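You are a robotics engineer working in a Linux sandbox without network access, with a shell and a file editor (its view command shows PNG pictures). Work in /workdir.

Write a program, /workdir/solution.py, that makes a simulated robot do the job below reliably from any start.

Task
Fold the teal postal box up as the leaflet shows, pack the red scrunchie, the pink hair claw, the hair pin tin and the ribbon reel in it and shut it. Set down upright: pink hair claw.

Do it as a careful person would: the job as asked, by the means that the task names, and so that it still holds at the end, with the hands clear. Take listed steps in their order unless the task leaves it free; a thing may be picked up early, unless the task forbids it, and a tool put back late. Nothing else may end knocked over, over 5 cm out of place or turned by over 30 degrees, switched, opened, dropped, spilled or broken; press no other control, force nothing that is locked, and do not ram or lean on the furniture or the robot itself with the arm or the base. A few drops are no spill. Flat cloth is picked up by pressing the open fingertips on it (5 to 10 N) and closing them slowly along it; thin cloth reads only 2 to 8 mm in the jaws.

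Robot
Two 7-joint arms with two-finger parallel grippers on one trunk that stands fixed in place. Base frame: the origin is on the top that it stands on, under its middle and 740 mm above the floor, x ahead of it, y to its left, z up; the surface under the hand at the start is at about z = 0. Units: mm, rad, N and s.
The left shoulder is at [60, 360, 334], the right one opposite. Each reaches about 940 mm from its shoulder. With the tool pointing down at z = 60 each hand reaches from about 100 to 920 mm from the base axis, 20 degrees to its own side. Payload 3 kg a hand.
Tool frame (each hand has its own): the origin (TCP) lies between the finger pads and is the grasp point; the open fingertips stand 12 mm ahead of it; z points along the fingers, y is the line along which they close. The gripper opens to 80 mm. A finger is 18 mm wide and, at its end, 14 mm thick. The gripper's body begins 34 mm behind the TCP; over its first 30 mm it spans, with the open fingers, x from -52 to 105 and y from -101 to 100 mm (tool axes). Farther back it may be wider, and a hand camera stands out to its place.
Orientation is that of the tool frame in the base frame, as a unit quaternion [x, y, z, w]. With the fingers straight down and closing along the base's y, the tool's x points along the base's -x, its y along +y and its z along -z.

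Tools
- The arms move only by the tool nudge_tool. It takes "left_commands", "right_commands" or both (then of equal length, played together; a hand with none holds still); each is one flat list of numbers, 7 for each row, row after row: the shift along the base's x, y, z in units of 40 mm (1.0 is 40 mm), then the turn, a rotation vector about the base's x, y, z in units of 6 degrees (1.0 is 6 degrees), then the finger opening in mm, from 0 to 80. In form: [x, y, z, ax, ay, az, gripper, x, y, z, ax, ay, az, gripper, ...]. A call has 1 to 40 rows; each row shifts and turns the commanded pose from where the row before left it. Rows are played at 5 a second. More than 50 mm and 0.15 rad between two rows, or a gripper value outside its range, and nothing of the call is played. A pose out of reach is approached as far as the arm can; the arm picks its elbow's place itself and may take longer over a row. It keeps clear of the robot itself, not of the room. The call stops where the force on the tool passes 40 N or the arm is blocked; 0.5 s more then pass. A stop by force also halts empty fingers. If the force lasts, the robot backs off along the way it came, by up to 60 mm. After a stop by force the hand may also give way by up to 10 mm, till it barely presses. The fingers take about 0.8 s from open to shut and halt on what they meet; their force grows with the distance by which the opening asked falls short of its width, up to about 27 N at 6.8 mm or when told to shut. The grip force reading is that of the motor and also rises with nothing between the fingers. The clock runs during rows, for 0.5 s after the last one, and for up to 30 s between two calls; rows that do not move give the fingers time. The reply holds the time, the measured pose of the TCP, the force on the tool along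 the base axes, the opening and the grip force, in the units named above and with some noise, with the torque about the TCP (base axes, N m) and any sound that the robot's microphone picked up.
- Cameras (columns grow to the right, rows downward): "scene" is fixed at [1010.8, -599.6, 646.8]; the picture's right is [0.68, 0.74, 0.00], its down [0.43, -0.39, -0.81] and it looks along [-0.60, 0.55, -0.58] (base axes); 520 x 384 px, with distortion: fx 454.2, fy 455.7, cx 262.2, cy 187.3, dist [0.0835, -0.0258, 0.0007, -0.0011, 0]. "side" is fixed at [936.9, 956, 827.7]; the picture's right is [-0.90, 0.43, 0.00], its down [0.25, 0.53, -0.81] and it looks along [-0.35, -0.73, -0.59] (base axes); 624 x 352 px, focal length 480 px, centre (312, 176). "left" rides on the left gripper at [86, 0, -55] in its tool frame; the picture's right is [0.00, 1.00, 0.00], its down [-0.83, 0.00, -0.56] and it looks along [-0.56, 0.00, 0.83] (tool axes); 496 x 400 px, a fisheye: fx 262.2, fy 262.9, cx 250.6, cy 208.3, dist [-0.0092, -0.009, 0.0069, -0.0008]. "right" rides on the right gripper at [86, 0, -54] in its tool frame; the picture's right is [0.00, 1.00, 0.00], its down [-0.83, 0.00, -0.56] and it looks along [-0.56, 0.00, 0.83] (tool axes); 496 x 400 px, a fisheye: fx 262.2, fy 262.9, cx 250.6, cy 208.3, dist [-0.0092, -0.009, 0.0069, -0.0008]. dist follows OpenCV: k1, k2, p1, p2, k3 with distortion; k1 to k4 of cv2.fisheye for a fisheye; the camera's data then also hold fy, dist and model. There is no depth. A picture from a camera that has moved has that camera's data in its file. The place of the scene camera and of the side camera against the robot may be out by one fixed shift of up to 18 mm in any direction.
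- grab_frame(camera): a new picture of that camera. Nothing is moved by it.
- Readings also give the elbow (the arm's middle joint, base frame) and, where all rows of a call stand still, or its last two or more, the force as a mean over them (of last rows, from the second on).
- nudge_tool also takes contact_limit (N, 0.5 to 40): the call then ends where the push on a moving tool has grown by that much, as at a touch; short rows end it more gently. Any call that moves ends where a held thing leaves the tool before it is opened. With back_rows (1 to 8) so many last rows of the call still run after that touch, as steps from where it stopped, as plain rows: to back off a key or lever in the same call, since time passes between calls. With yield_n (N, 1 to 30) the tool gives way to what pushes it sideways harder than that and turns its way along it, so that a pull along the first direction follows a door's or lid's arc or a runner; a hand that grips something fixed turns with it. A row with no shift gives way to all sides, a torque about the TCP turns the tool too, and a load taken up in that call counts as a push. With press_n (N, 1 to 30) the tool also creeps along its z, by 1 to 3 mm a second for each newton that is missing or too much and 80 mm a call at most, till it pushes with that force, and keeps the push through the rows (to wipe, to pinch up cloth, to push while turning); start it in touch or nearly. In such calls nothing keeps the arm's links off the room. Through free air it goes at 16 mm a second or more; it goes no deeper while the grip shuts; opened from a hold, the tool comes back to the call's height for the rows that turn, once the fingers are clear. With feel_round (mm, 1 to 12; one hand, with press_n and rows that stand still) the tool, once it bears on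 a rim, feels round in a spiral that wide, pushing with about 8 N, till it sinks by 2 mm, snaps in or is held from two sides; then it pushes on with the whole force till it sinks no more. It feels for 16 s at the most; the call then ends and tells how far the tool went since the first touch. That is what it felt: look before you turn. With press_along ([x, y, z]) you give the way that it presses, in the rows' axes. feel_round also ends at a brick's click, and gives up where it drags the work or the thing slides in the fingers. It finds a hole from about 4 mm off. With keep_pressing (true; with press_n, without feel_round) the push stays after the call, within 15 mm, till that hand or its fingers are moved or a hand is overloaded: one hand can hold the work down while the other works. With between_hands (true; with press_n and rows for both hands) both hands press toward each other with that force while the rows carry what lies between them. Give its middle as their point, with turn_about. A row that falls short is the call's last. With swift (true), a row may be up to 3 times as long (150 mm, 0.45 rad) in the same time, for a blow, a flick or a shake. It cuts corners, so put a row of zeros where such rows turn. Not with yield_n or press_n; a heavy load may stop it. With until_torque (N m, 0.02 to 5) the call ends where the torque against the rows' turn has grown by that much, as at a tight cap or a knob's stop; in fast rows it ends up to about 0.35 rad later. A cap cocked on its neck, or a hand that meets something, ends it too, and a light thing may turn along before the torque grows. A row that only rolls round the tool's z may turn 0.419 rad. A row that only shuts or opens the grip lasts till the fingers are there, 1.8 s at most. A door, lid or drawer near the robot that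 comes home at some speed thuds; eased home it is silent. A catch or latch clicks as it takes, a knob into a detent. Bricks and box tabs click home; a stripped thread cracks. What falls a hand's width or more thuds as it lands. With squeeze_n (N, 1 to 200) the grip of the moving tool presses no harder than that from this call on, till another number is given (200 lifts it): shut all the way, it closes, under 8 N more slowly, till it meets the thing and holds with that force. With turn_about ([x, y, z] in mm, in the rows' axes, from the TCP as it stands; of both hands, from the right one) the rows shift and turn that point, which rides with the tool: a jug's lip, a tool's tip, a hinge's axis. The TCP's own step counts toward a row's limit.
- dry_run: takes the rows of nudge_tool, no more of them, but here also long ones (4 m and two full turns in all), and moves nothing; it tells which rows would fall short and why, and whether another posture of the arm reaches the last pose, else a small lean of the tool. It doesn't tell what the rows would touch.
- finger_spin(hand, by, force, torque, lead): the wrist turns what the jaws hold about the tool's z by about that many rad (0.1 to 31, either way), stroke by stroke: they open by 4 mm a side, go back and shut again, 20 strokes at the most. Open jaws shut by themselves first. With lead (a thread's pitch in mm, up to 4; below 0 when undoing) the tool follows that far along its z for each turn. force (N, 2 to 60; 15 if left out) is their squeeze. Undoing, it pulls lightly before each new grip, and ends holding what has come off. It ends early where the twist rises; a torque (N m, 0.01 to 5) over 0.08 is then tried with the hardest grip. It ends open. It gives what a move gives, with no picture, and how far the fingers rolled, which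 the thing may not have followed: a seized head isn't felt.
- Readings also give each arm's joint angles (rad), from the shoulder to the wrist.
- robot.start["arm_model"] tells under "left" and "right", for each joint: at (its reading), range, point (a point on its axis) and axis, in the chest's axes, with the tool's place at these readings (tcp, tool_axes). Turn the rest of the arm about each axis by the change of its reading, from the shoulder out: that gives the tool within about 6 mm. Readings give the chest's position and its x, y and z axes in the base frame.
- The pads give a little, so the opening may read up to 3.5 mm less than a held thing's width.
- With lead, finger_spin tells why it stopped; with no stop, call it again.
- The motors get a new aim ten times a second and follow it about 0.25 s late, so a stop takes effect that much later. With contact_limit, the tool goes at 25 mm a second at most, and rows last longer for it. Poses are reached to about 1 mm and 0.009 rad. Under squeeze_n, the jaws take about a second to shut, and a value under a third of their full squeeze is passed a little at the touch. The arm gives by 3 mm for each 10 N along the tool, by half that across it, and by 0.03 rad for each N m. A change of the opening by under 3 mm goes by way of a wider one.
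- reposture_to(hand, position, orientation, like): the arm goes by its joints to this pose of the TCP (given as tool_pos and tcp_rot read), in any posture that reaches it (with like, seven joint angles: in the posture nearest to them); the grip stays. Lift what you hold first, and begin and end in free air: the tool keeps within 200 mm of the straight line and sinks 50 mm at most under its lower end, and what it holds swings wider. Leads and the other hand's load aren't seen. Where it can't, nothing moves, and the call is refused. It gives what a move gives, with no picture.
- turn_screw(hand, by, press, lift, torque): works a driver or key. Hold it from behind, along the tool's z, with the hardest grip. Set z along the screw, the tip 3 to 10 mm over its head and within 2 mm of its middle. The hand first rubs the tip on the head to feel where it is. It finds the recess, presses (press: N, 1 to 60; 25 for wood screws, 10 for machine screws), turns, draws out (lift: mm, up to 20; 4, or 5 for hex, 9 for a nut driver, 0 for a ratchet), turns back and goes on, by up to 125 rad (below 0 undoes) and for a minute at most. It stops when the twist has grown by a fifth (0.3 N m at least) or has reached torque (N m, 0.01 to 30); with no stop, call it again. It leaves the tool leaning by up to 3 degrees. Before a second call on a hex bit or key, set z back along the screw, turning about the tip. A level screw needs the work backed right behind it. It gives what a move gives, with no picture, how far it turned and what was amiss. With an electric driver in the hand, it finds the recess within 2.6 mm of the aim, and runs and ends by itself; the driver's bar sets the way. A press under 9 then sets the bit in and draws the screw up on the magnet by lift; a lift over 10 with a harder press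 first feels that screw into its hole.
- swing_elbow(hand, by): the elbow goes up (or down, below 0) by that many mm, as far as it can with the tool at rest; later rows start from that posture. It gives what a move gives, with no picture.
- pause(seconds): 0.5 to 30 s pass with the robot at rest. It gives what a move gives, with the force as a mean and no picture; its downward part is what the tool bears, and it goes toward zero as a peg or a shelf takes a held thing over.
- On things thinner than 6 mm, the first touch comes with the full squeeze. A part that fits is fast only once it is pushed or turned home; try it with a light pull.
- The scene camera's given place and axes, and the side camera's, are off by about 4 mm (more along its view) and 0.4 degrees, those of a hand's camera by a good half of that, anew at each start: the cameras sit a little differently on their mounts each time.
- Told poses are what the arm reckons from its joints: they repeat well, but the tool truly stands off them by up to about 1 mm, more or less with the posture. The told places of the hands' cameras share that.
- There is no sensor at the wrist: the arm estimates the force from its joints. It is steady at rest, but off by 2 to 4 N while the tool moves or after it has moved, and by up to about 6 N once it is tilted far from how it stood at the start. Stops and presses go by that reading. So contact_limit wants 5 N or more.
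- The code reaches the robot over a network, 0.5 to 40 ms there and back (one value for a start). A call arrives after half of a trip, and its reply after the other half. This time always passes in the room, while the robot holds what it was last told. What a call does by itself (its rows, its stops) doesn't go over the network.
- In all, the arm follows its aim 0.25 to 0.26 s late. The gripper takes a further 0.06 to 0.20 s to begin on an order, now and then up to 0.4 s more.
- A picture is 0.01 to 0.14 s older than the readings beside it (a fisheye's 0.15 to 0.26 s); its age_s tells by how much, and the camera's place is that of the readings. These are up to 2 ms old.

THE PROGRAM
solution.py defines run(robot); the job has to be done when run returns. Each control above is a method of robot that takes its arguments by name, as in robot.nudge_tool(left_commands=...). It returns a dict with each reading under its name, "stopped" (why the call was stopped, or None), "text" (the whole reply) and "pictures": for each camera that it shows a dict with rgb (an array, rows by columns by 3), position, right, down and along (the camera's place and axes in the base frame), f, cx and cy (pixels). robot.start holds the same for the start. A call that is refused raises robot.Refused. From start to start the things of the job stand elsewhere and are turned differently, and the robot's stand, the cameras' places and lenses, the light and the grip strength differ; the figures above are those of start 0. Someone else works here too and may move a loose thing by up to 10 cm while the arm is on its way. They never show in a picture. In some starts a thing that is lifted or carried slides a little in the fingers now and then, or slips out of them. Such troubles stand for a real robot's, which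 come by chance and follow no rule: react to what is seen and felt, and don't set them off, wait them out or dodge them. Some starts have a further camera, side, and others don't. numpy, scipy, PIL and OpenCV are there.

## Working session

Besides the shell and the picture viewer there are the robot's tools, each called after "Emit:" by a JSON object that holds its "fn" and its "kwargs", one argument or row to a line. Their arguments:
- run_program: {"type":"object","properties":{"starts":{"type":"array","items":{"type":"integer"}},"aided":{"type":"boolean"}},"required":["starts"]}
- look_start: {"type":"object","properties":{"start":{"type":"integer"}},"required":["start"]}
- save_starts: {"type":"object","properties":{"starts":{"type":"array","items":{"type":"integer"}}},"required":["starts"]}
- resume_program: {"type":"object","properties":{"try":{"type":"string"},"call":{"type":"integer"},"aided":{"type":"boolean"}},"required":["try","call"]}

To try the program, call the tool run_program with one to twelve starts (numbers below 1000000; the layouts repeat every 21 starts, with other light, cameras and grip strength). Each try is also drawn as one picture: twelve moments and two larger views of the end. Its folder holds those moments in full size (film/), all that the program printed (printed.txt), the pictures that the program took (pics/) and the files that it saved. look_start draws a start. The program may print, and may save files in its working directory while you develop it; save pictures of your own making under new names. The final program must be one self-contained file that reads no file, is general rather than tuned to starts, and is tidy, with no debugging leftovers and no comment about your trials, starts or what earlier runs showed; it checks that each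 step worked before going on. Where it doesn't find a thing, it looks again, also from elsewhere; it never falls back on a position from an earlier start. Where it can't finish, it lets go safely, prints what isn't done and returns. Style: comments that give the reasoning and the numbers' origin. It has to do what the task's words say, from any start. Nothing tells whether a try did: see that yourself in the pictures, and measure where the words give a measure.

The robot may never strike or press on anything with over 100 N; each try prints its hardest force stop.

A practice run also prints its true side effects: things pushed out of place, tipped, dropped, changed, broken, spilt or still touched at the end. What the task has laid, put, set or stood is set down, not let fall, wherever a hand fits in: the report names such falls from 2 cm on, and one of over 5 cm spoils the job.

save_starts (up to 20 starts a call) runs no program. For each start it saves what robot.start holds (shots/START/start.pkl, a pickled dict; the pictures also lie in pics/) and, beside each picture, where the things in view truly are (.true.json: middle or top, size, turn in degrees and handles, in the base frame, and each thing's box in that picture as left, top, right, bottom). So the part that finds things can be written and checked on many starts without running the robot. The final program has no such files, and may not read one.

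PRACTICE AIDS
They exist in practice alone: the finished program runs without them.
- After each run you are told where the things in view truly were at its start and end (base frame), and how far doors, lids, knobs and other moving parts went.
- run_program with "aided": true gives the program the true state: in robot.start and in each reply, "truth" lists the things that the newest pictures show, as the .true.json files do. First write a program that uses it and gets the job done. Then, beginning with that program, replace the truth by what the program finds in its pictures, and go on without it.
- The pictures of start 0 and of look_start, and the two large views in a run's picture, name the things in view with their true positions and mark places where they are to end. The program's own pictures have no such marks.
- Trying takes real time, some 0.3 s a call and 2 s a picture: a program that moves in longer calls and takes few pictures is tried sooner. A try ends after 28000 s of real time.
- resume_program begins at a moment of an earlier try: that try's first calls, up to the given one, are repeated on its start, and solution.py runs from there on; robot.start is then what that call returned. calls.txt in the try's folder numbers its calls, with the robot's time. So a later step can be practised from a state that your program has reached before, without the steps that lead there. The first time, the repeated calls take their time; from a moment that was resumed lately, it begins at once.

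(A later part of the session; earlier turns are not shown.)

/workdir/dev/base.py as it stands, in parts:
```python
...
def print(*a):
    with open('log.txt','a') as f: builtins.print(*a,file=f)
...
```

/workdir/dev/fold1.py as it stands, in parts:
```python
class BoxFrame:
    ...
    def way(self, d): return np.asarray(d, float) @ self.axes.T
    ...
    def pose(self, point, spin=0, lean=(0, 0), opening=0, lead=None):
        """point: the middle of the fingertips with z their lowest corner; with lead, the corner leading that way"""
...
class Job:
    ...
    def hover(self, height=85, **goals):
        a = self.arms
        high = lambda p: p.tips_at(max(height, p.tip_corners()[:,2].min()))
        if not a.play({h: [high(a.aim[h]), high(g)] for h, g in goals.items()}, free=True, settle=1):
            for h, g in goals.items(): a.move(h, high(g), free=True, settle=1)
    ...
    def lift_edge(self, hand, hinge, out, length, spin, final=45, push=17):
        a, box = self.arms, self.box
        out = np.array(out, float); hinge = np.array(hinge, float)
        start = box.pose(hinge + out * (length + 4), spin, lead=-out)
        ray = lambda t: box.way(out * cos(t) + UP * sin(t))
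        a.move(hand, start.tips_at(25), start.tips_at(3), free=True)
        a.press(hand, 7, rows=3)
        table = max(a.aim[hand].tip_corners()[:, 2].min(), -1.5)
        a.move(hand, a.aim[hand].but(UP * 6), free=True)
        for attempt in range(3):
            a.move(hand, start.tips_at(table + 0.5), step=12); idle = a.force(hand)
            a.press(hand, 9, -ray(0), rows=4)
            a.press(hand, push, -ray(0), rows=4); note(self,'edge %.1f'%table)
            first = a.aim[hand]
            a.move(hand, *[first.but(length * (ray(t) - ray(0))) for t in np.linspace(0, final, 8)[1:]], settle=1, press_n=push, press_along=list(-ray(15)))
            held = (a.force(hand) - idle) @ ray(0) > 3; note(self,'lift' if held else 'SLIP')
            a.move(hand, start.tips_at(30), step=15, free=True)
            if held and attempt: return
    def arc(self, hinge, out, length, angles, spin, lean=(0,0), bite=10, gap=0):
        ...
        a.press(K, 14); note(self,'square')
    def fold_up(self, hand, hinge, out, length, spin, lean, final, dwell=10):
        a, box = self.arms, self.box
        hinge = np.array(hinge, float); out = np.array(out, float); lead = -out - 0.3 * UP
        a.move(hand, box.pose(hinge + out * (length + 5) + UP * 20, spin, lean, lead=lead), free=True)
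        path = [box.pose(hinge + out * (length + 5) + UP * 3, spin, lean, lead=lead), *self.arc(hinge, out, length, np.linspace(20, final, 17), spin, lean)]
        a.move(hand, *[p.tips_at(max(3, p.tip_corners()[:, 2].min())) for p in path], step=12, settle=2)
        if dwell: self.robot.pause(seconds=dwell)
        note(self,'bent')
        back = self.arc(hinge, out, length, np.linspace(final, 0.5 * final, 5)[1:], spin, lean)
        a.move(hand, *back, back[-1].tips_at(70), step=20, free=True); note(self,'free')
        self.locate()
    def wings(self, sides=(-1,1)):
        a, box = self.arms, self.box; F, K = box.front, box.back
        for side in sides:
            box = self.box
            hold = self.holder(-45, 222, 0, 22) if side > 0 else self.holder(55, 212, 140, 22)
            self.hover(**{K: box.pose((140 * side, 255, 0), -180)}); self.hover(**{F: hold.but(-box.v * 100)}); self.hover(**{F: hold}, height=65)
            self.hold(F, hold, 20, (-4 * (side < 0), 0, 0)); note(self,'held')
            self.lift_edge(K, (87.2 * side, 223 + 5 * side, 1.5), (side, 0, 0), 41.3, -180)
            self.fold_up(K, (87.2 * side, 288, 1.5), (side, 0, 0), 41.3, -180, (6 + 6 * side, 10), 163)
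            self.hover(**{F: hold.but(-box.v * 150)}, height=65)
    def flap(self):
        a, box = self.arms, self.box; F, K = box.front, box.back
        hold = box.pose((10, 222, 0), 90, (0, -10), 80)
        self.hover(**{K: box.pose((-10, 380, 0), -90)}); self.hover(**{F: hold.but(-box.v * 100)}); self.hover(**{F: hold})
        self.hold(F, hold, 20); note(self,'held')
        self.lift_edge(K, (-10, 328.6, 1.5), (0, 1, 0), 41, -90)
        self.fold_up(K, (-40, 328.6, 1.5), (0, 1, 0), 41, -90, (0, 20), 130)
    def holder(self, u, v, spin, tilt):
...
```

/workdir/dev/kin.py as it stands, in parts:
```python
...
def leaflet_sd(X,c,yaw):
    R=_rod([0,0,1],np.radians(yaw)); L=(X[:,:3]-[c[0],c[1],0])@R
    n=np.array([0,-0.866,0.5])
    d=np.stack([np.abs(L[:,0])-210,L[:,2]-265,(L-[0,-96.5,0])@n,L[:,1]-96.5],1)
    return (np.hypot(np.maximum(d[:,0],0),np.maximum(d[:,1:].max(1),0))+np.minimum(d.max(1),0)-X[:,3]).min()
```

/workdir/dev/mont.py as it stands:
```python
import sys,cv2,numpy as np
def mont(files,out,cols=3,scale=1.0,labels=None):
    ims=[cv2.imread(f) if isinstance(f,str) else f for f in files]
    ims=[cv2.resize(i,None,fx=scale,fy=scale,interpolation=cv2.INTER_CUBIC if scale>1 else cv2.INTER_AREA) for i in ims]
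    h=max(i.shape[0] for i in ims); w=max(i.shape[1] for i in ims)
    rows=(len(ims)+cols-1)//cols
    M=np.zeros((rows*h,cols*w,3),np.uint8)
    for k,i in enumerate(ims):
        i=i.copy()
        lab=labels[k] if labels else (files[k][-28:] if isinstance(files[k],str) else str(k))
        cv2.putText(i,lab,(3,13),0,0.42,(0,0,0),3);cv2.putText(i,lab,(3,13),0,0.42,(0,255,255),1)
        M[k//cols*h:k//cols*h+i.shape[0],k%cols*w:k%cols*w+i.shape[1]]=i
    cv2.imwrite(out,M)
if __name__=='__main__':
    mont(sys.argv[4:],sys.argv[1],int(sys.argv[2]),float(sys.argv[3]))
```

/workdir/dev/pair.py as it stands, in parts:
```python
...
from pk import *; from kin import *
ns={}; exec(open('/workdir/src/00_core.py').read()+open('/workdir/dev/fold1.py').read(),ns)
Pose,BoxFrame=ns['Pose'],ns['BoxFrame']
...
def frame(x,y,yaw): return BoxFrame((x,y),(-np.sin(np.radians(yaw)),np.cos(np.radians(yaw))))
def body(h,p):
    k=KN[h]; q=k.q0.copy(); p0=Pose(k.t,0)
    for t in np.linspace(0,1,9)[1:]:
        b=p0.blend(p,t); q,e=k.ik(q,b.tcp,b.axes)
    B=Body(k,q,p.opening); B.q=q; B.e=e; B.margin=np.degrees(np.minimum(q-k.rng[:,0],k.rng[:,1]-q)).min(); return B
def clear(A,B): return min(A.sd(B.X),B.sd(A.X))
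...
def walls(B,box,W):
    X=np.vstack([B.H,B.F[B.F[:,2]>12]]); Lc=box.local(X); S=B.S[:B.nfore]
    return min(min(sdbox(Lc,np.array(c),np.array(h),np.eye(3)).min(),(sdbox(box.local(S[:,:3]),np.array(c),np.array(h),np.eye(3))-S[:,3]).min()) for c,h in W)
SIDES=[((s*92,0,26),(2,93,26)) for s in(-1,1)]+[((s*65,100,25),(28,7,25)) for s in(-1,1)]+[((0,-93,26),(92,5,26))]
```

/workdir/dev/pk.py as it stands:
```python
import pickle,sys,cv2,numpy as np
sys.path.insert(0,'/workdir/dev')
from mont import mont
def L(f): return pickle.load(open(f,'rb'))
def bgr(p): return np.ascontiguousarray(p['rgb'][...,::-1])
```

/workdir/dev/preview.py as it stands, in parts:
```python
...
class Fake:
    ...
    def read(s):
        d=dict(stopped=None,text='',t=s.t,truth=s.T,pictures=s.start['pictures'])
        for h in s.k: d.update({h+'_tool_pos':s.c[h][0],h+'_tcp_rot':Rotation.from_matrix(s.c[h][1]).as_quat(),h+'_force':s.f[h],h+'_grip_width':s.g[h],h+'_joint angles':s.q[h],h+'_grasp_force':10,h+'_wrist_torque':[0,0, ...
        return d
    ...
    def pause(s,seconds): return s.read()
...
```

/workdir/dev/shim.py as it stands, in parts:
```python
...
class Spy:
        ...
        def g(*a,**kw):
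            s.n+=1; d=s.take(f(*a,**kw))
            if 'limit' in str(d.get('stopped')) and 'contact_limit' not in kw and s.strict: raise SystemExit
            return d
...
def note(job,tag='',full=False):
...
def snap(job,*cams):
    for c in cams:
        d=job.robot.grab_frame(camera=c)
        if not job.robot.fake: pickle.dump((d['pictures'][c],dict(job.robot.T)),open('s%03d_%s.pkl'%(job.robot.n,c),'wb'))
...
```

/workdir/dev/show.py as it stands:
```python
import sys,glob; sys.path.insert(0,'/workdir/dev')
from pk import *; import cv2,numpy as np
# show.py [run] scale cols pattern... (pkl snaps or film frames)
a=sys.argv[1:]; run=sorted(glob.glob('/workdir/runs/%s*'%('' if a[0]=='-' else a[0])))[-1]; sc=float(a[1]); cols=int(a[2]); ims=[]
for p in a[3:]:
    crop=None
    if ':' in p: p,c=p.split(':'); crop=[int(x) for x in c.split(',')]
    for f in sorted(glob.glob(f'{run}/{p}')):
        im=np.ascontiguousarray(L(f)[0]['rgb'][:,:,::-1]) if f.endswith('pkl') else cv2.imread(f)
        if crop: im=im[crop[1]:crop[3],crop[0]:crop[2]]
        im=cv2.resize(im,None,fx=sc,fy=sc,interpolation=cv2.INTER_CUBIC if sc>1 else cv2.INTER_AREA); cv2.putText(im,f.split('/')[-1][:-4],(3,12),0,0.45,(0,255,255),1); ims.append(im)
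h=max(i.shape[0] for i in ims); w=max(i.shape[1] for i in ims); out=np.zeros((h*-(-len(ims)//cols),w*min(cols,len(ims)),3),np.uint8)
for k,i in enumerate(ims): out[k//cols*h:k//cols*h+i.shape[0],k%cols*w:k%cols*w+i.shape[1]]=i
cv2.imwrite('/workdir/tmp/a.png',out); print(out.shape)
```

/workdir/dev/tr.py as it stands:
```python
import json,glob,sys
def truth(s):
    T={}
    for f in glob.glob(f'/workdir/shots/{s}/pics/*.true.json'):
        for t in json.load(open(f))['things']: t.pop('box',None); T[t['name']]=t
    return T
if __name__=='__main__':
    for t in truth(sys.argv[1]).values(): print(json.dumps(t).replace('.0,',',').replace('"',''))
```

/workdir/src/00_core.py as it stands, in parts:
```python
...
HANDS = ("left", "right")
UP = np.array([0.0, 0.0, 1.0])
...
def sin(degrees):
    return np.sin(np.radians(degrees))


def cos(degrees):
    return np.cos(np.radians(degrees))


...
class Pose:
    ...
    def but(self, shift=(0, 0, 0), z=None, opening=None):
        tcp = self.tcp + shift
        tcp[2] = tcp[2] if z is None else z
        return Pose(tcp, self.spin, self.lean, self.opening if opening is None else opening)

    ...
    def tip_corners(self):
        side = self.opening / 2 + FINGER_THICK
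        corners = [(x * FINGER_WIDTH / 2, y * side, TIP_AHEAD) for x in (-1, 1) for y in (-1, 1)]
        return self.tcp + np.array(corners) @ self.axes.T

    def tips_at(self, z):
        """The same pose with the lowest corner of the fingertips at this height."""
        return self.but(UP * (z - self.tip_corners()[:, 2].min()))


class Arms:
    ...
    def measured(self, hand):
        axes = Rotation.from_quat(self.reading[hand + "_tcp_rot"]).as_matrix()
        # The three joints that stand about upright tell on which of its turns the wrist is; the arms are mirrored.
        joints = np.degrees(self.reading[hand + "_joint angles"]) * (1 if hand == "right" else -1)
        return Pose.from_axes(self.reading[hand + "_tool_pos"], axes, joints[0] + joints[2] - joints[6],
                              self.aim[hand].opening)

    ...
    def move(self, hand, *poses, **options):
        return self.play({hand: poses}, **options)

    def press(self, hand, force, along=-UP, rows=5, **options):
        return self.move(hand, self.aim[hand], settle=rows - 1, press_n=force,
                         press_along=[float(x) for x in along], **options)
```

View /workdir/runs/047_start4/film.png

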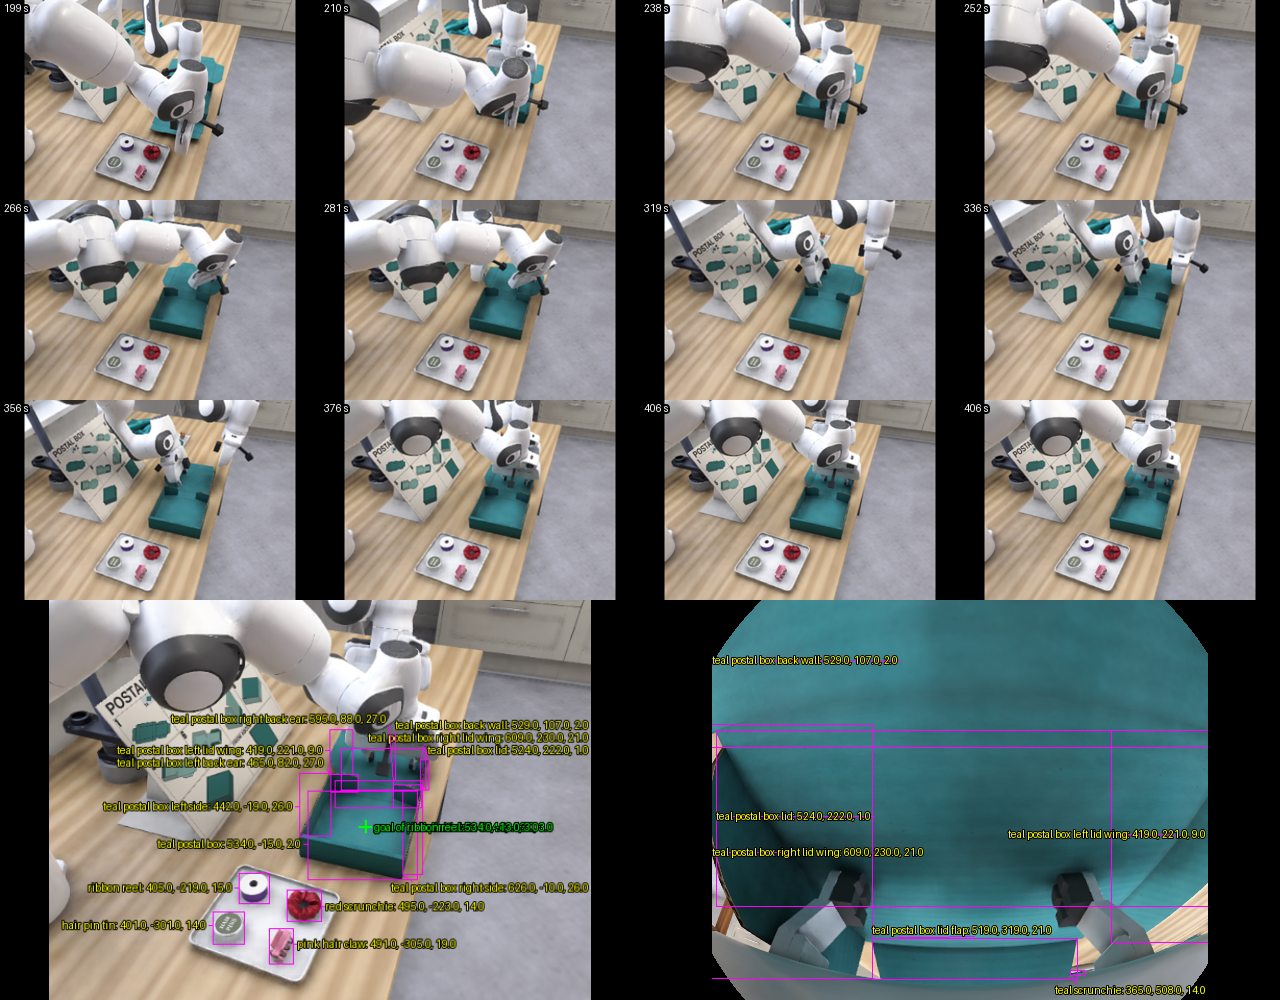

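```bash
cd /workdir && python3 - <<'E'
s=open('dev/fold1.py').read()
old=s[s.index("    def fold_up"):s.index("    def wings")]
new='''    def fold_up(self, hand, hinge, out, length, spin, lean, final, dwell=10):
        a, box = self.arms, self.box
        hinge = np.array(hinge, float); out = np.array(out, float); lead = -out - 0.3 * UP
        ray = lambda t: box.way(out * cos(t) + UP * sin(t))
        start = box.pose(hinge + out * (length + 6), spin, lean, lead=lead)
        a.move(hand, start.tips_at(25), start.tips_at(3), step=15, free=True, settle=1)
        a.press(hand, 10, -ray(0), rows=7); note(self,'touch')
        first = a.aim[hand]
        a.move(hand, *[first.but(length * (ray(t) - ray(20))) for t in np.linspace(20, 70, 8)[1:]], settle=1, press_n=10, press_along=list(-ray(10))); note(self,'raised')
        path = self.arc(hinge, out, length, np.linspace(90, final, 10), spin, lean)
        a.move(hand, *path, step=12, settle=2)
        if dwell: self.robot.pause(seconds=dwell)
        note(self,'bent')
        back = self.arc(hinge, out, length, np.linspace(final, 0.5 * final, 5)[1:], spin, lean)
        a.move(hand, *back, back[-1].tips_at(70), step=20, free=True); note(self,'free')
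        self.locate()
'''
s=s.replace(old,new).replace("if held and attempt: return","if held and (attempt or length < 45): return")
s=s.replace("(0, 20), 130)","(0, 20), 165)")
open('dev/fold1.py','w').write(s)
E
dev/mk <<'E'
    job.wings(); job.flap(); snap(job,'scene')
E
```

```text
(no output)
```

Emit:
{"fn": "resume_program", "kwargs": {
  "try": "044_start4",
  "call": 118,
  "aided": true
}}

```text
start 4: the program ran to its end; ended at 280 s after 15 calls; force stops 1, the hardest at 40 N; side effects: post box lid is still touched; picture: runs/048_start4/film.png
truly, at the start (base frame, mm): teal postal box middle [526.0, 61.0, 2.0], turned 5.0 degrees; red scrunchie middle [495.0, -223.0, 14.0], its own corners [[517.0, -240.0, 14.0], [516.0, -204.0, 13.0], [472.0, -204.0, 13.0], [471.0, -238.0, 14.0]], 73% lying open; teal postal box inside top [526.0, 63.0, 3.0], turned 5.0 degrees; pink hair claw middle [491.0, -305.0, 19.0], turned 87.0 degrees; hair pin tin middle [401.0, -301.0, 14.0], turned 87.0 degrees; ribbon reel middle [405.0, -219.0, 15.0], turned 87.0 degrees; teal postal box right side middle [642.0, 71.0, 2.0], turned to 0.0 degrees (shut 90.0, open 0.0); teal postal box right back ear middle [632.0, 191.0, 2.0], turned to 0.0 degrees (shut 90.0, open 0.0); teal postal box back wall middle [516.0, 182.0, 2.0], turned to -0.0 degrees (shut 90.0, open 0.0); teal postal box right front ear middle [652.0, -51.0, 2.0], turned to -0.0 degrees (shut 90.0, open 0.0); teal postal box front wall middle [536.0, -60.0, 2.0], turned to -0.0 degrees (shut 90.0, open 0.0); order tray middle [448.0, -262.0, 6.0], turned 87.0 degrees; teal postal box right lid wing middle [612.0, 310.0, 2.0], turned to 0.0 degrees (shut 90.0, open 0.0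); teal postal box wall top middle [539.0, -87.0, 2.0], turned to -0.0 degrees (shut 90.0, open 0.0); teal postal box left side middle [411.0, 52.0, 2.0], turned to 0.0 degrees (shut 90.0, open 0.0); teal postal box lid middle [507.0, 298.0, 2.0], turned to 0.0 degrees (shut 90.0, open 0.0)
truly, at the end (base frame, mm): teal postal box middle [534.0, -16.0, 2.0], turned 2.0 degrees; red scrunchie middle [495.0, -223.0, 14.0], its own corners [[517.0, -240.0, 14.0], [516.0, -204.0, 13.0], [472.0, -204.0, 13.0], [471.0, -238.0, 14.0]], 73% lying open; teal postal box inside top [534.0, -15.0, 3.0], turned 2.0 degrees; pink hair claw middle [491.0, -305.0, 19.0], turned 87.0 degrees; hair pin tin middle [401.0, -301.0, 14.0], turned 87.0 degrees; ribbon reel middle [405.0, -219.0, 15.0], turned 87.0 degrees; teal postal box left lid wing middle [417.0, 219.0, 3.0], turned to 4.0 degrees (shut 90.0, open 0.0); teal postal box right lid wing middle [629.0, 229.0, 2.0], turned to 0.1 degrees (shut 90.0, open 0.0); teal postal box lid middle [523.0, 221.0, 2.0], turned to 0.0 degrees (shut 90.0, open 0.0); teal postal box back wall middle [528.0, 105.0, 2.0], turned to -0.0 degrees (shut 90.0, open 0.0); teal postal box right back ear middle [594.0, 86.0, 27.0], turned to 76.9 degrees (shut 90.0, open 0.0); teal postal box left back ear middle [464.0, 80.0, 27.0], turned to 76.6 degrees (shut 90.0, open 0.0); teal postal box lid flap middle [518.0, 332.0, 2.0], turned to 0.0 degrees (shut 90.0, open 0.0); teal postal box right side middle [626.0, -12.0, 26.0], turned to 88.9 degrees (shut 90.0, open 0.0); teal postal box left side middle [442.0, -20.0, 26.0], turned to 88.9 degrees (shut 90.0, open 0.0); box leaflet middle [180.0, 59.0, 133.0], turned 90.0 degrees
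truly, parts that move: teal postal box right side turns from 90 (shut) to 0 (open) degrees: 0 at the start, 0 to 88.9 on the way, 88.9 at the end; teal postal box right back ear turns from 90 (shut) to 0 (open) degrees: 0 at the start, 0 to 76.9 on the way, 76.9 at the end; teal postal box back wall turns from 90 (shut) to 0 (open) degrees: -0 at the start, -0.2 to -0 on the way, -0 at the end; teal postal box right front ear turns from 90 (shut) to 0 (open) degrees: -0 at the start, -0 to 89.6 on the way, 89.6 at the end; teal postal box front wall turns from 90 (shut) to 0 (open) degrees: -0 at the start, -0 to 89.5 on the way, 89.5 at the end; teal postal box right lid wing turns from 90 (shut) to 0 (open) degrees: 0 at the start, 0 to 0.1 on the way, 0.1 at the end; teal postal box wall top turns from 90 (shut) to 0 (open) degrees: -0 at the start, -0 to 82.5 on the way, 82.5 at the end; teal postal box left side turns from 90 (shut) to 0 (open) degrees: 0 at the start, 0 to 88.9 on the way, 88.9 at the end
```

```bash
cd /workdir && dev/log | cut -c1-220
```

```text
#6 t269 held box 533 -16 3.5 LS89 RS89 RFE90 LBE77 RBE77 FW90 WT82 IW97 |F 56 212 6.3 f 1 1 17 g80 |K -140 256 85.5 f -1 -1 -1 g0
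#12 t276 edge 0.6 box 534 -17 3.3  |F 55 212 6.4 f 6 1 15 g79 |K -137 217 0.9 f -16 1 5 g0
#13 t278 SLIP box 534 -16 2.5 LW4 |F 51 212 6.4 f 2 1 15 g79 |K -116 215 29.3 f -1 0 -0 g0
  STOP 15 stopped in row 3 (left hand): the force on the tool passed its limit at 40 N 
```

```bash
cd /workdir && cat > dev/h.py <<'E'
import sys,glob; sys.path.insert(0,'/workdir/dev')
from pk import *; import numpy as np
a=sys.argv[1:]; run=sorted(glob.glob('/workdir/runs/%s*'%('' if a[0]=='-' else a[0])))[-1]
for n,d in L(run+'/hist.pkl'):
    if int(a[1])<=n<=int(a[2]):
        print(n,'t%.1f'%d['t'],*[f"{h[0]} {d[h+'_tool_pos']} f{d[h+'_force']} m{d[h+'_wrist_torque']} g{d[h+'_grip_width']}" for h in (a[3:] or ('left','right'))])
E
python3 dev/h.py - 7 15; python3 dev/h.py 047 13 16 left; tail -4 runs/048_start4/calls.txt | cut -c1-400
```

```text
7 t270.4 l [378.2, 191.8, 15.1] f[-1.4, 0.3, -0.5] m[-0.2, 0.02, -0.06] g0.0 r [579.1, 196.0, 17.4] f[0.9, 0.5, 16.4] m[-0.31, -0.13, 0.16] g79.8
8 t271.5 l [377.6, 192.1, 12.6] f[-3.7, -0.8, 10.3] m[0.04, -0.11, 0.04] g0.0 r [579.1, 196.0, 17.4] f[1.7, 0.3, 15.5] m[-0.3, -0.12, 0.16] g79.8
9 t272.2 l [377.4, 192.3, 15.4] f[-0.2, -1.1, -0.7] m[-0.07, -0.04, -0.03] g0.0 r [579.1, 196.0, 17.4] f[1.4, -0.4, 16.0] m[-0.27, -0.13, 0.18] g79.8
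10 t273.0 l [378.7, 191.2, 13.3] f[-1.1, -0.8, -0.7] m[-0.03, -0.09, 0.08] g0.0 r [579.0, 196.0, 17.4] f[1.7, -0.2, 16.0] m[-0.26, -0.12, 0.16] g79.8
11 t274.4 l [383.7, 191.7, 12.9] f[-11.4, -1.7, 2.8] m[-0.03, -0.02, -0.06] g0.0 r [579.2, 196.0, 17.4] f[2.2, 0.6, 16.2] m[-0.33, -0.11, 0.17] g79.8
12 t275.7 l [385.0, 192.3, 12.9] f[-15.6, -0.1, 5.1] m[-0.08, -0.09, -0.16] g0.0 r [580.3, 195.4, 17.6] f[5.7, 1.8, 15.0] m[-0.48, -0.07, 0.25] g79.2
13 t277.9 l [409.1, 193.3, 41.3] f[-0.6, 0.3, -0.4] m[-0.05, 0.04, 0.02] g0.0 r [579.8, 195.0, 17.6] f[1.8, 1.1, 14.9] m[-0.53, -0.25, 0.3] g79.2
14 t279.0 l [378.8, 192.4, 42.1] f[-1.9, -0.9, 0.7] m[0.11, -0.32, 0.0] g0.0 r [579.8, 195.1, 17.6] f[2.0, 1.5, 14.8] m[-0.56, -0.27, 0.29] g79.2
15 t280.4 l [377.7, 191.1, 12.4] f[-1.4, -0.5, 0.5] m[-0.37, -0.04, -0.2] g0.4 r [579.4, 195.2, 17.8] f[-3.8, 2.6, 3.7] m[-0.33, -0.37, 0.05] g79.8
13 t277.9 l [407.4, 193.8, 41.7] f[-0.6, -0.1, -0.4] m[0.01, 0.03, 0.03] g0.0
14 t278.8 l [378.9, 192.0, 41.9] f[-1.5, -1.3, 0.5] m[0.2, -0.27, -0.03] g0.0
15 t280.0 l [378.2, 191.1, 13.1] f[-1.6, -1.0, 0.8] m[-0.12, -0.15, -0.11] g0.0
16 t281.3 l [384.9, 191.9, 13.5] f[-1.1, 0.3, -1.5] m[-0.27, -0.1, -0.2] g0.0
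130 275.7 s nudge_tool
131 277.9 s nudge_tool
132 279.0 s nudge_tool
133 280.4 s nudge_tool
```

```bash
cd /workdir && python3 - <<'E'
s=open('dev/fold1.py').read()
s=s.replace("a.move(hand, start.tips_at(table + 0.5), step=12); idle","a.move(hand, *[start.tips_at(table + z) for z in (6, 3.5, 2, 1.2, 0.5)], step=12); idle")
s=s.replace("for attempt in range(3):","for attempt in range(4):")
open('dev/fold1.py','w').write(s)
E
dev/mk <<'E'
    job.wings(); job.flap(); snap(job,'scene')
E
```

```text
(no output)
```

Emit:
{"fn": "resume_program", "kwargs": {
  "try": "044_start4",
  "call": 118,
  "aided": true
}}

```text
start 4: the program ran to its end; ended at 271 s after 8 calls; force stops 1, the hardest at 40 N; side effects: post box lid is still touched; picture: runs/049_start4/film.png
truly, at the start (base frame, mm): teal postal box middle [526.0, 61.0, 2.0], turned 5.0 degrees; red scrunchie middle [495.0, -223.0, 14.0], its own corners [[517.0, -240.0, 14.0], [516.0, -204.0, 13.0], [472.0, -204.0, 13.0], [471.0, -238.0, 14.0]], 73% lying open; teal postal box inside top [526.0, 63.0, 3.0], turned 5.0 degrees; pink hair claw middle [491.0, -305.0, 19.0], turned 87.0 degrees; hair pin tin middle [401.0, -301.0, 14.0], turned 87.0 degrees; ribbon reel middle [405.0, -219.0, 15.0], turned 87.0 degrees; teal postal box right side middle [642.0, 71.0, 2.0], turned to 0.0 degrees (shut 90.0, open 0.0); teal postal box right back ear middle [632.0, 191.0, 2.0], turned to 0.0 degrees (shut 90.0, open 0.0); teal postal box back wall middle [516.0, 182.0, 2.0], turned to -0.0 degrees (shut 90.0, open 0.0); teal postal box right front ear middle [652.0, -51.0, 2.0], turned to -0.0 degrees (shut 90.0, open 0.0); teal postal box front wall middle [536.0, -60.0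, 2.0], turned to -0.0 degrees (shut 90.0, open 0.0); order tray middle [448.0, -262.0, 6.0], turned 87.0 degrees; teal postal box right lid wing middle [612.0, 310.0, 2.0], turned to 0.0 degrees (shut 90.0, open 0.0); teal postal box wall top middle [539.0, -87.0, 2.0], turned to -0.0 degrees (shut 90.0, open 0.0); teal postal box left side middle [411.0, 52.0, 2.0], turned to 0.0 degrees (shut 90.0, open 0.0); teal postal box lid middle [507.0, 298.0, 2.0], turned to 0.0 degrees (shut 90.0, open 0.0)
truly, at the end (base frame, mm): teal postal box middle [533.0, -17.0, 2.0], turned 4.0 degrees; red scrunchie middle [495.0, -223.0, 14.0], its own corners [[517.0, -240.0, 14.0], [516.0, -204.0, 13.0], [472.0, -204.0, 13.0], [471.0, -238.0, 14.0]], 73% lying open; teal postal box inside top [533.0, -15.0, 3.0], turned 4.0 degrees; pink hair claw middle [491.0, -305.0, 19.0], turned 87.0 degrees; hair pin tin middle [401.0, -301.0, 14.0], turned 87.0 degrees; ribbon reel middle [405.0, -219.0, 15.0], turned 87.0 degrees; teal postal box left lid wing middle [412.0, 217.0, 2.0], turned to 0.1 degrees (shut 90.0, open 0.0); teal postal box right lid wing middle [624.0, 230.0, 2.0], turned to 0.1 degrees (shut 90.0, open 0.0); teal postal box lid middle [518.0, 220.0, 2.0], turned to 0.1 degrees (shut 90.0, open 0.0); teal postal box back wall middle [526.0, 104.0, 2.0], turned to -0.1 degrees (shut 90.0, open 0.0); teal postal box right back ear middle [592.0, 87.0, 27.0], turned to 76.9 degrees (shut 90.0, open 0.0); teal postal box left back ear middle [462.0, 79.0, 27.0], turned to 76.6 degrees (shut 90.0, open 0.0); teal postal box lid flap middle [511.0, 331.0, 2.0], turned to 0.0 degrees (shut 90.0, open 0.0); teal postal box right side middle [625.0, -11.0, 26.0],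 turned to 88.9 degrees (shut 90.0, open 0.0); teal postal box left side middle [442.0, -23.0, 26.0], turned to 88.9 degrees (shut 90.0, open 0.0); box leaflet middle [180.0, 59.0, 133.0], turned 90.0 degrees
truly, parts that move: teal postal box right side turns from 90 (shut) to 0 (open) degrees: 0 at the start, 0 to 88.9 on the way, 88.9 at the end; teal postal box right back ear turns from 90 (shut) to 0 (open) degrees: 0 at the start, 0 to 76.9 on the way, 76.9 at the end; teal postal box back wall turns from 90 (shut) to 0 (open) degrees: -0 at the start, -0.2 to -0 on the way, -0.1 at the end; teal postal box right front ear turns from 90 (shut) to 0 (open) degrees: -0 at the start, -0 to 89.6 on the way, 89.6 at the end; teal postal box front wall turns from 90 (shut) to 0 (open) degrees: -0 at the start, -0 to 89.5 on the way, 89.5 at the end; teal postal box right lid wing turns from 90 (shut) to 0 (open) degrees: 0 at the start, 0 to 0.1 on the way, 0.1 at the end; teal postal box wall top turns from 90 (shut) to 0 (open) degrees: -0 at the start, -0 to 82.5 on the way, 82.5 at the end; teal postal box left side turns from 90 (shut) to 0 (open) degrees: 0 at the start, 0 to 88.9 on the way, 88.9 at the end
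```

```bash
cd /workdir && dev/log | cut -c1-220
```

```text
#6 t269 held box 533 -16 3.5 LS89 RS89 RFE90 LBE77 RBE77 FW90 WT82 IW97 |F 56 212 6.2 f 2 2 15 g80 |K -140 256 85.4 f -1 -1 -0 g0
  STOP 8 stopped in row 3 (left hand): the force on the tool passed its limit at 40 N 
```

```bash
cd /workdir && python3 dev/h.py - 6 8; python3 - <<'E'
import sys; sys.path.insert(0,'dev')
from pk import *
for r,ns in(('049',(7,8)),('048',(7,8,14,15)),('047',(7,8))):
    for n,d in L(f'runs/{r}_start4/hist.pkl'):
        if n in ns: print(r,n,d['left_joint angles'],d['left_elbow'],d['left_tool_pos'],d['left_force'],d['left_grasp_force'])
print(L('runs/049_start4/hist.pkl')[-1][1]['text'])
E
python3 dev/show.py 049 1 2 'film/11*' 'pics/*left*png' | tail -1; ls runs/049_start4/pics | tail
```

```text
6 t269.1 l [377.8, 230.0, 97.4] f[-0.7, -1.0, -0.3] m[-0.03, -0.01, 0.03] g0.0 r [579.3, 196.2, 17.4] f[1.7, 1.8, 15.3] m[-0.43, -0.08, 0.17] g80.0
7 t270.4 l [377.6, 191.5, 15.2] f[-1.1, 0.2, -0.8] m[-0.2, 0.03, -0.08] g0.0 r [579.2, 196.1, 17.4] f[1.4, 0.9, 15.3] m[-0.35, -0.09, 0.16] g79.8
8 t271.4 l [377.5, 191.4, 12.5] f[-0.3, -0.6, 0.7] m[0.01, -0.03, -0.02] g0.0 r [579.1, 196.0, 17.7] f[-1.0, -0.2, 2.6] m[-0.09, 0.0, 0.08] g80.0
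049 7 [0.094, 0.368, 0.201, 2.719, -0.846, 0.098, -1.955] [246.9, 326.1, 600.1] [377.6, 191.5, 15.2] [-1.1, 0.2, -0.8] 17.2
049 8 [0.115, 0.377, 0.176, 2.716, -0.864, 0.087, -1.936] [249.0, 323.1, 598.2] [377.5, 191.4, 12.5] [-0.3, -0.6, 0.7] 0.0
048 7 [0.089, 0.37, 0.204, 2.719, -0.841, 0.098, -1.962] [246.9, 327.0, 599.8] [378.2, 191.8, 15.1] [-1.4, 0.3, -0.5] 17.3
048 8 [0.117, 0.379, 0.175, 2.716, -0.864, 0.084, -1.937] [248.9, 322.9, 598.0] [377.6, 192.1, 12.6] [-3.7, -0.8, 10.3] 16.8
048 14 [-0.066, 0.267, 0.386, 2.77, -0.7, 0.161, -2.075] [219.0, 340.0, 619.0] [378.8, 192.4, 42.1] [-1.9, -0.9, 0.7] 16.9
048 15 [0.103, 0.38, 0.188, 2.71, -0.892, 0.093, -1.918] [249.8, 325.0, 597.0] [377.7, 191.1, 12.4] [-1.4, -0.5, 0.5] 0.1
047 7 [0.091, 0.372, 0.199, 2.719, -0.85, 0.093, -1.95] [248.1, 326.1, 599.2] [377.6, 192.0, 14.0] [-2.9, -1.3, -0.3] 16.4
047 8 [0.115, 0.379, 0.175, 2.716, -0.869, 0.084, -1.929] [248.9, 323.9, 598.0] [377.6, 191.8, 12.6] [-3.1, -0.7, 9.0] 16.8
t: 271.4
left_tool_pos: [377.5, 191.4, 12.5]
left_tcp_rot: [1.0, 0.031, -0.001, -0.001]
left_force: [-0.3, -0.6, 0.7]
left_mean force: [-2.14, -0.51, 0.91]
left_wrist_torque: [0.01, -0.03, -0.02]
left_grip_width: 0.0
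left_grasp_force: 0.0
left_joint angles: [0.115, 0.377, 0.176, 2.716, -0.864, 0.087, -1.936]
left_elbow: [249.0, 323.1, 598.2]
right_tool_pos: [579.1, 196.0, 17.7]
right_tcp_rot: [0.933, -0.307, -0.178, -0.06]
right_force: [-1.0, -0.2, 2.6]
right_mean force: [1.57, 0.57, 15.54]
right_wrist_torque: [-0.09, 0.0, 0.08]
right_grip_width: 80.0
right_grasp_force: 0.2
right_joint angles: [0.36, 1.337, 0.721, 0.977, -0.387, 1.077, -1.684]
right_elbow: [342.1, -196.1, 347.1]
left joints allow a turn about the tool's z of: [1.92, -5.585]
chest position: [0.1, -0.1, 334.1]
chest axes: [[1.0, 0.0, 0.0], [0.0, 1.0, 0.0], [0.0, 0.0, 1.0]]
stops so far: 1, the hardest at 40 N
stopped in row 3 (left hand): the force on the tool passed its limit at 40 N (the readings are from after the stop); the commanded pose is now the measured one
(400, 640, 3)ls: cannot access 'runs/049_start4/pics': No such file or directory
```

```bash
cd /workdir && python3 - <<'E'
s=open('dev/fold1.py').read()
s=s.replace("""        a.press(hand, 7, rows=3)
        table =""","""        if not a.press(hand, 6, rows=4): a.press(HANDS[hand == 'left'], 20, rows=7)
        table =""")
open('dev/fold1.py','w').write(s)
import sys; sys.path.insert(0,'dev')
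from tr import truth
print({tuple(truth(k)['teal postal box']['foot_top_z']) for k in range(40) if 'teal postal box' in truth(k)})
E
dev/mk <<'E'
    job.robot.strict=False
    job.wings(); job.flap(); snap(job,'scene')
E
```

```text
{(0.0, 3.0)}
```

Emit:
{"fn": "resume_program", "kwargs": {
  "try": "044_start4",
  "call": 118,
  "aided": true
}}

```text
start 4: the program ran to its end; ended at 421 s after 79 calls; force stops 2, the hardest at 40 N; side effects: post box lid is still touched; picture: runs/050_start4/film.png
truly, at the start (base frame, mm): teal postal box middle [526.0, 61.0, 2.0], turned 5.0 degrees; red scrunchie middle [495.0, -223.0, 14.0], its own corners [[517.0, -240.0, 14.0], [516.0, -204.0, 13.0], [472.0, -204.0, 13.0], [471.0, -238.0, 14.0]], 73% lying open; teal postal box inside top [526.0, 63.0, 3.0], turned 5.0 degrees; pink hair claw middle [491.0, -305.0, 19.0], turned 87.0 degrees; hair pin tin middle [401.0, -301.0, 14.0], turned 87.0 degrees; ribbon reel middle [405.0, -219.0, 15.0], turned 87.0 degrees; teal postal box right side middle [642.0, 71.0, 2.0], turned to 0.0 degrees (shut 90.0, open 0.0); teal postal box right back ear middle [632.0, 191.0, 2.0], turned to 0.0 degrees (shut 90.0, open 0.0); teal postal box back wall middle [516.0, 182.0, 2.0], turned to -0.0 degrees (shut 90.0, open 0.0); teal postal box right front ear middle [652.0, -51.0, 2.0], turned to -0.0 degrees (shut 90.0, open 0.0); teal postal box front wall middle [536.0, -60.0, 2.0], turned to -0.0 degrees (shut 90.0, open 0.0); order tray middle [448.0, -262.0, 6.0], turned 87.0 degrees; teal postal box right lid wing middle [612.0, 310.0, 2.0], turned to 0.0 degrees (shut 90.0, open 0.0); teal postal box wall top middle [539.0, -87.0, 2.0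], turned to -0.0 degrees (shut 90.0, open 0.0); teal postal box left side middle [411.0, 52.0, 2.0], turned to 0.0 degrees (shut 90.0, open 0.0); teal postal box lid middle [507.0, 298.0, 2.0], turned to 0.0 degrees (shut 90.0, open 0.0)
truly, at the end (base frame, mm): teal postal box middle [552.0, -16.0, 2.0], turned -1.0 degrees; red scrunchie middle [495.0, -223.0, 14.0], its own corners [[517.0, -240.0, 14.0], [516.0, -204.0, 13.0], [472.0, -204.0, 13.0], [471.0, -238.0, 14.0]], 73% lying open; teal postal box inside top [552.0, -14.0, 3.0], turned -1.0 degrees; pink hair claw middle [491.0, -305.0, 19.0], turned 87.0 degrees; hair pin tin middle [401.0, -301.0, 14.0], turned 87.0 degrees; ribbon reel middle [405.0, -219.0, 15.0], turned 87.0 degrees; teal postal box lid middle [557.0, 221.0, 1.0], turned to 0.1 degrees (shut 90.0, open 0.0); teal postal box right lid wing middle [643.0, 223.0, 21.0], turned to 93.7 degrees (shut 90.0, open 0.0); teal postal box lid flap middle [559.0, 309.0, 21.0], turned to 98.6 degrees (shut 90.0, open 0.0); teal postal box back wall middle [554.0, 105.0, 2.0], turned to -0.1 degrees (shut 90.0, open 0.0); teal postal box left lid wing middle [451.0, 227.0, 3.0], turned to 5.1 degrees (shut 90.0, open 0.0); teal postal box right back ear middle [619.0, 82.0, 27.0], turned to 76.8 degrees (shut 90.0, open 0.0); teal postal box left back ear middle [489.0, 85.0, 27.0], turned to 76.5 degrees (shut 90.0, open 0.0); teal postal box right side middle [644.0, -18.0, 26.0], turned to 88.8 degrees (shut 90.0, open 0.0); teal scrunchie middle [365.0, 508.0, 14.0], its own corners [[377.0, 483.0, 15.0], [388.0, 525.0, 13.0], [345.0, 528.0, 13.0], [352.0, 482.0, 14.0]], 71% lying open; teal postal box left side middle [460.0, -14.0, 26.0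], turned to 88.8 degrees (shut 90.0, open 0.0)
truly, parts that move: teal postal box right side turns from 90 (shut) to 0 (open) degrees: 0 at the start, 0 to 88.9 on the way, 88.8 at the end; teal postal box right back ear turns from 90 (shut) to 0 (open) degrees: 0 at the start, 0 to 76.9 on the way, 76.8 at the end; teal postal box back wall turns from 90 (shut) to 0 (open) degrees: -0 at the start, -0.2 to -0 on the way, -0.1 at the end; teal postal box right front ear turns from 90 (shut) to 0 (open) degrees: -0 at the start, -0 to 89.6 on the way, 89.6 at the end; teal postal box front wall turns from 90 (shut) to 0 (open) degrees: -0 at the start, -0 to 89.5 on the way, 89.5 at the end; teal postal box right lid wing turns from 90 (shut) to 0 (open) degrees: 0 at the start, 0 to 157 on the way, 93.7 at the end; teal postal box wall top turns from 90 (shut) to 0 (open) degrees: -0 at the start, -0 to 82.5 on the way, 82.3 at the end; teal postal box left side turns from 90 (shut) to 0 (open) degrees: 0 at the start, 0 to 88.9 on the way, 88.8 at the end
```

```bash
cd /workdir && dev/log | cut -c1-220
```

```text
#6 t269 held box 533 -16 3.5 LS89 RS89 RFE90 LBE77 RBE77 FW90 WT82 IW97 |F 56 212 6.3 f 1 1 17 g80 |K -140 256 85.5 f -1 -1 -1 g0
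#12 t277 edge 0.6 box 534 -17 3.2  |F 55 212 6.3 f 4 1 16 g79 |K -137 218 0.5 f -15 1 6 g0
#13 t279 SLIP box 535 -16 2.4 LW2 |F 50 212 6.2 f 2 1 14 g79 |K -114 216 28.2 f -1 -2 1 g0
  STOP 17 stopped in row 4 (left hand): the force on the tool passed its limit at 40 N 
#17 t284 edge 0.6 box 535 -17 2.3  |F 50 213 6.4 f -2 2 3 g80 |K -137 216 1.0 f -1 -1 -0 g0
#18 t287 SLIP box 540 -18 0.9 LW5 |F 40 215 6.5 f -1 1 1 g80 |K -110 215 23.0 f -1 -1 -1 g0
#22 t292 edge 0.6 box 543 -19 0.2  |F 34 216 6.8 f -1 2 2 g80 |K -138 212 0.8 f -2 -1 -2 g0
#23 t294 SLIP box 546 -19 -0.7  |F 29 217 6.8 f 1 3 1 g80 |K -103 213 23.2 f -3 -2 0 g0
#27 t300 edge 0.6 box 546 -19 -0.7  |F 28 217 6.7 f -3 2 2 g80 |K -139 211 0.9 f -1 -1 -1 g0
#28 t302 lift box 549 -20 -1.6  |F 23 216 7.5 f 5 5 -0 g80 |K -108 212 23.1 f -8 -2 -1 g0
#31 t308 touch box 549 -19 -1.6  |F 21 218 6.6 f -0 0 2 g80 |K -169 263 5.4 f -2 -1 0 g0
#32 t310 raised box 549 -19 -1.6  |F 21 218 6.6 f -0 -0 2 g80 |K -139 266 29.2 f -0 -2 -1 g0
#34 t313 bent box 549 -19 -1.6  |F 21 218 6.6 f -2 1 2 g80 |K -107 269 14.9 f -1 -1 0 g0
#35 t325 free box 549 -19 -1.4  |F 22 217 6.6 f -2 1 1 g80 |K -144 266 72.4 f 0 -1 -1 g0
#42 t341 held box 549 -18 -1.6  |F -45 222 6.5 f -4 -5 19 g80 |K 139 255 84.4 f -1 1 0 g0
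#48 t348 edge -1.5 box 547 -17 -1.3 RW3 |F -45 222 6.4 f -11 -4 20 g80 |K 137 227 0.9 f 13 1 -0 g0
#49 t350 lift box 546 -16 -1.5 RW52 |F -45 222 6.5 f -12 -5 20 g80 |K 122 227 31.2 f 9 2 4 g0
#52 t355 touch box 547 -16 -1.2 RW27 |F -44 222 6.3 f -8 -1 20 g80 |K 132 271 10.5 f 7 -1 1 g0
#53 t357 raised box 547 -16 -1.2 RW73 |F -44 222 6.5 f -8 -1 20 g80 |K 109 271 32.4 f 2 -2 -3 g0
#55 t360 bent box 547 -16 -1.3 RW157 |F -45 222 6.3 f -8 -1 19 g80 |K 68 271 15.7 f -1 -1 6 g0
#56 t373 free box 547 -16 -1.3 RW94 |F -45 222 6.3 f -7 0 19 g80 |K 103 270 73.9 f -2 -1 1 g0
#63 t388 held box 548 -16 -1.5  |F 10 223 4.5 f -8 -3 20 g80 |K -11 381 85.3 f -2 -1 0 g0
  STOP 65 stopped in row 3 (left hand): the force on the tool passed its limit at 40 N 
#70 t397 edge 0.4 box 551 -17 -1.2  |F 10 223 4.6 f -3 -8 23 g80 |K -12 378 1.6 f -2 18 1 g0
#71 t399 lift box 552 -18 -0.9 FL51 |F 11 223 4.6 f -4 -9 23 g80 |K -11 363 33.5 f -3 9 7 g0
#74 t404 touch box 552 -16 -1.3 FL37 |F 10 223 4.6 f -3 -6 21 g80 |K -44 365 7.1 f -1 3 2 g0
#75 t406 raised box 552 -16 -1.3 FL93 |F 10 223 4.6 f -3 -5 21 g80 |K -44 337 30.7 f -1 4 0 g0
#77 t409 bent box 552 -16 -1.3 FL165 |F 10 223 4.7 f -2 -3 20 g80 |K -43 308 9.5 f -3 1 9 g0
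#78 t421 free box 552 -16 -1.3 FL99 |F 10 223 4.7 f -3 -4 21 g80 |K -44 343 72.0 f -1 -0 -0 g0
```

```bash
cd /workdir && cat > tmp/t2.py <<'E'
import os; os.environ['OMP_NUM_THREADS']='1'; os.environ['OPENBLAS_NUM_THREADS']='1'
import sys; sys.path.insert(0,'/workdir/dev')
from pair import *
from multiprocessing import Pool
leaf=((190,50),92); boxes=[frame(*eval(x)) for x in sys.argv[1:]]
WING=lambda s:[((s*87,250,22),(4,65,22))]
def score(B,box,W): return min(3*walls(B,box,W)+20,leaflet_sd(B.M,*leaf)+10,2*B.margin,(B.q[3]-0.47)*70,3*B.H[:,2].min())
s=-1; sin,cos=ns['sin'],ns['cos']
FO={(v,l,sp):(lambda b,v=v,l=l,sp=sp:[b.pose((140*s,v,0),sp),b.pose((120*s,v,30),sp),b.pose((100*s,205,30),sp,l),b.pose((65*s,205,14),sp,l)]) for v in(215,235,255) for l in((0,0),(0,-10),(-12,-10),(-15,0)) for sp in (0,180)}
KO=[(u,v,sp,t) for u in(15,30,45,60) for v in (220,240,260,275) for sp in range(-240,1,20) for t in(-25,-12,0,12,25)]
def f(k): 
    Bs=[body('left',b.pose((k[0],k[1],3),k[2],(-k[3]*cos(k[2]),-k[3]*sin(k[2])),80)) for b in boxes]; out=[]
    sc=[min(score(B,b,W) for B,b in zip(Bs,boxes)) for W in (SIDES,SIDES+WING(-s))]
    if sc[0]<15: return []
    for o in FO:
        if abs(o[0]-k[1])>abs(cos(k[2]))*47*0.55 or abs(cos(k[2]))<0.4 or FS[o]<0: continue
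        c=min(clear(B,x) for B,xs in zip(Bs,FB[o]) for x in xs)
        out+=[(round(min(sc[i],FS[o],c)),round(c),k,o,i) for i in(0,1)]
    return out
FB={o:[[body('right',p) for p in g(b)] for b in boxes] for o,g in FO.items()}; FS={o:min(score(x,b,SIDES) for xs,b in zip(FB[o],boxes) for x in xs) for o in FO}
print({k:round(v) for k,v in FS.items() if k[0]==235})
R=sorted(sum(Pool().map(f,KO),[]),reverse=True)
for i in (0,1): print('side',s,'other up' if i else 'other flat',[r[:4] for r in R if r[4]==i][:6])
b=boxes[0]
for l in((0,0),(0,10),(0,-10),(8,0),(-8,0)): print(l,body('left',b.pose((-140,218,0),-180,l)).q.round(2))
E
timeout 550 python3 tmp/t2.py 533,-16,3 515,-15,-3
```

```text
{(235, (0, 0), 0): 42, (235, (0, 0), 180): 50, (235, (0, -10), 0): 6, (235, (0, -10), 180): 6, (235, (-12, -10), 0): 6, (235, (-12, -10), 180): 6, (235, (-15, 0), 0): 39, (235, (-15, 0), 180): 39}
side -1 other flat [(39, 56, (60, 240, -180, 25), (215, (-15, 0), 0)), (39, 54, (60, 275, -160, 25), (255, (-15, 0), 0)), (39, 54, (60, 220, -160, 25), (215, (-15, 0), 0)), (39, 53, (60, 260, -180, 25), (235, (-15, 0), 0)), (39, 52, (60, 240, -160, 25), (235, (-15, 0), 0)), (39, 51, (60, 275, -160, 25), (255, (-15, 0), 180))]
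side -1 other up [(30, 30, (30, 240, -180, 25), (215, (-15, 0), 0)), (29, 29, (30, 260, -180, 25), (235, (-15, 0), 0)), (28, 28, (30, 275, -180, 25), (255, (-15, 0), 0)), (27, 27, (30, 260, -180, 25), (255, (-15, 0), 0)), (27, 27, (30, 240, -180, 25), (235, (-15, 0), 0)), (27, 27, (30, 220, -180, 25), (215, (-15, 0), 0))]
(0, 0) [ 0.29  0.36  0.06  2.75 -0.57  0.04 -2.19]
(0, 10) [-0.07  0.41  0.46  2.82  0.13 -0.11 -2.88]
(0, -10) [ 0.27  0.35  0.12  2.67 -0.79  0.28 -1.92]
(8, 0) [ 0.08  0.36  0.29  2.7  -0.22  0.22 -2.51]
(-8, 0) [ 0.89  0.47 -0.59  2.68 -1.26 -0.2  -1.45]
```

```bash
cd /workdir && python3 - <<'E'
s=open('dev/fold1.py').read()
old=s[s.index("        if not a.press(hand, 6"):s.index("        for attempt in range(4)")]
s=s.replace(old,"""        a.move(hand, start.tips_at(-1.2), step=0.6, settle=1)
        table = a.measured(hand).tip_corners()[:, 2].min(); note(self,'table')
""")
s=s.replace("for z in (6, 3.5, 2, 1.2, 0.5)]","for z in ((6, 3.5, 2, 1.2, 0.7) if attempt else (2, 2, 1.2, 0.7))]")
old=s[s.index("    def wings"):s.index("    def flap")]
s=s.replace(old,'''    def wings(self, sides=(-1,1)):
        a, box = self.arms, self.box; F, K = box.front, box.back
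        for side in sides:
            box = self.box
            hand, holder = (K, F)[::side]
            spin = -180 if side > 0 else 0
            hold = self.holder(-40, 222, 0, 22) if side > 0 else self.holder(58, 250, -180, 22)
            goals = {hand: box.pose((140 * side, 235, 0), spin), holder: hold}
            self.hover(**{K: goals[K]}); self.hover(**{F: goals[F].but(-box.v * 100 * (side < 0))}, height=65); self.hover(**{F: goals[F]}, height=65)
            self.hold(holder, hold, 20, (-3 * (side < 0), 0, 0)); note(self,'held')
            self.lift_edge(hand, (87.2 * side, 235 - 7 * side, 1.5), (side, 0, 0), 41.3, spin)
            self.fold_up(hand, (87.2 * side, 247 + 41 * side, 1.5), (side, 0, 0), 41.3, spin, (12 * side, 10 * (side > 0)), 165)
        self.hover(**{F: hold.but(-box.v * 150)}, height=65)
''')
open('dev/fold1.py','w').write(s)
E
dev/mk <<'E'
    job.wings(); job.flap(); snap(job,'scene')
E
python3 dev/preview.py 4,533,-16,3
```

```text
4,533,-16,3 t=101 touch@29 rleaf=6; raised@31 rleaf=11; bent@63 arms=27; bent@99 arms=23; free@101 arms=28
```

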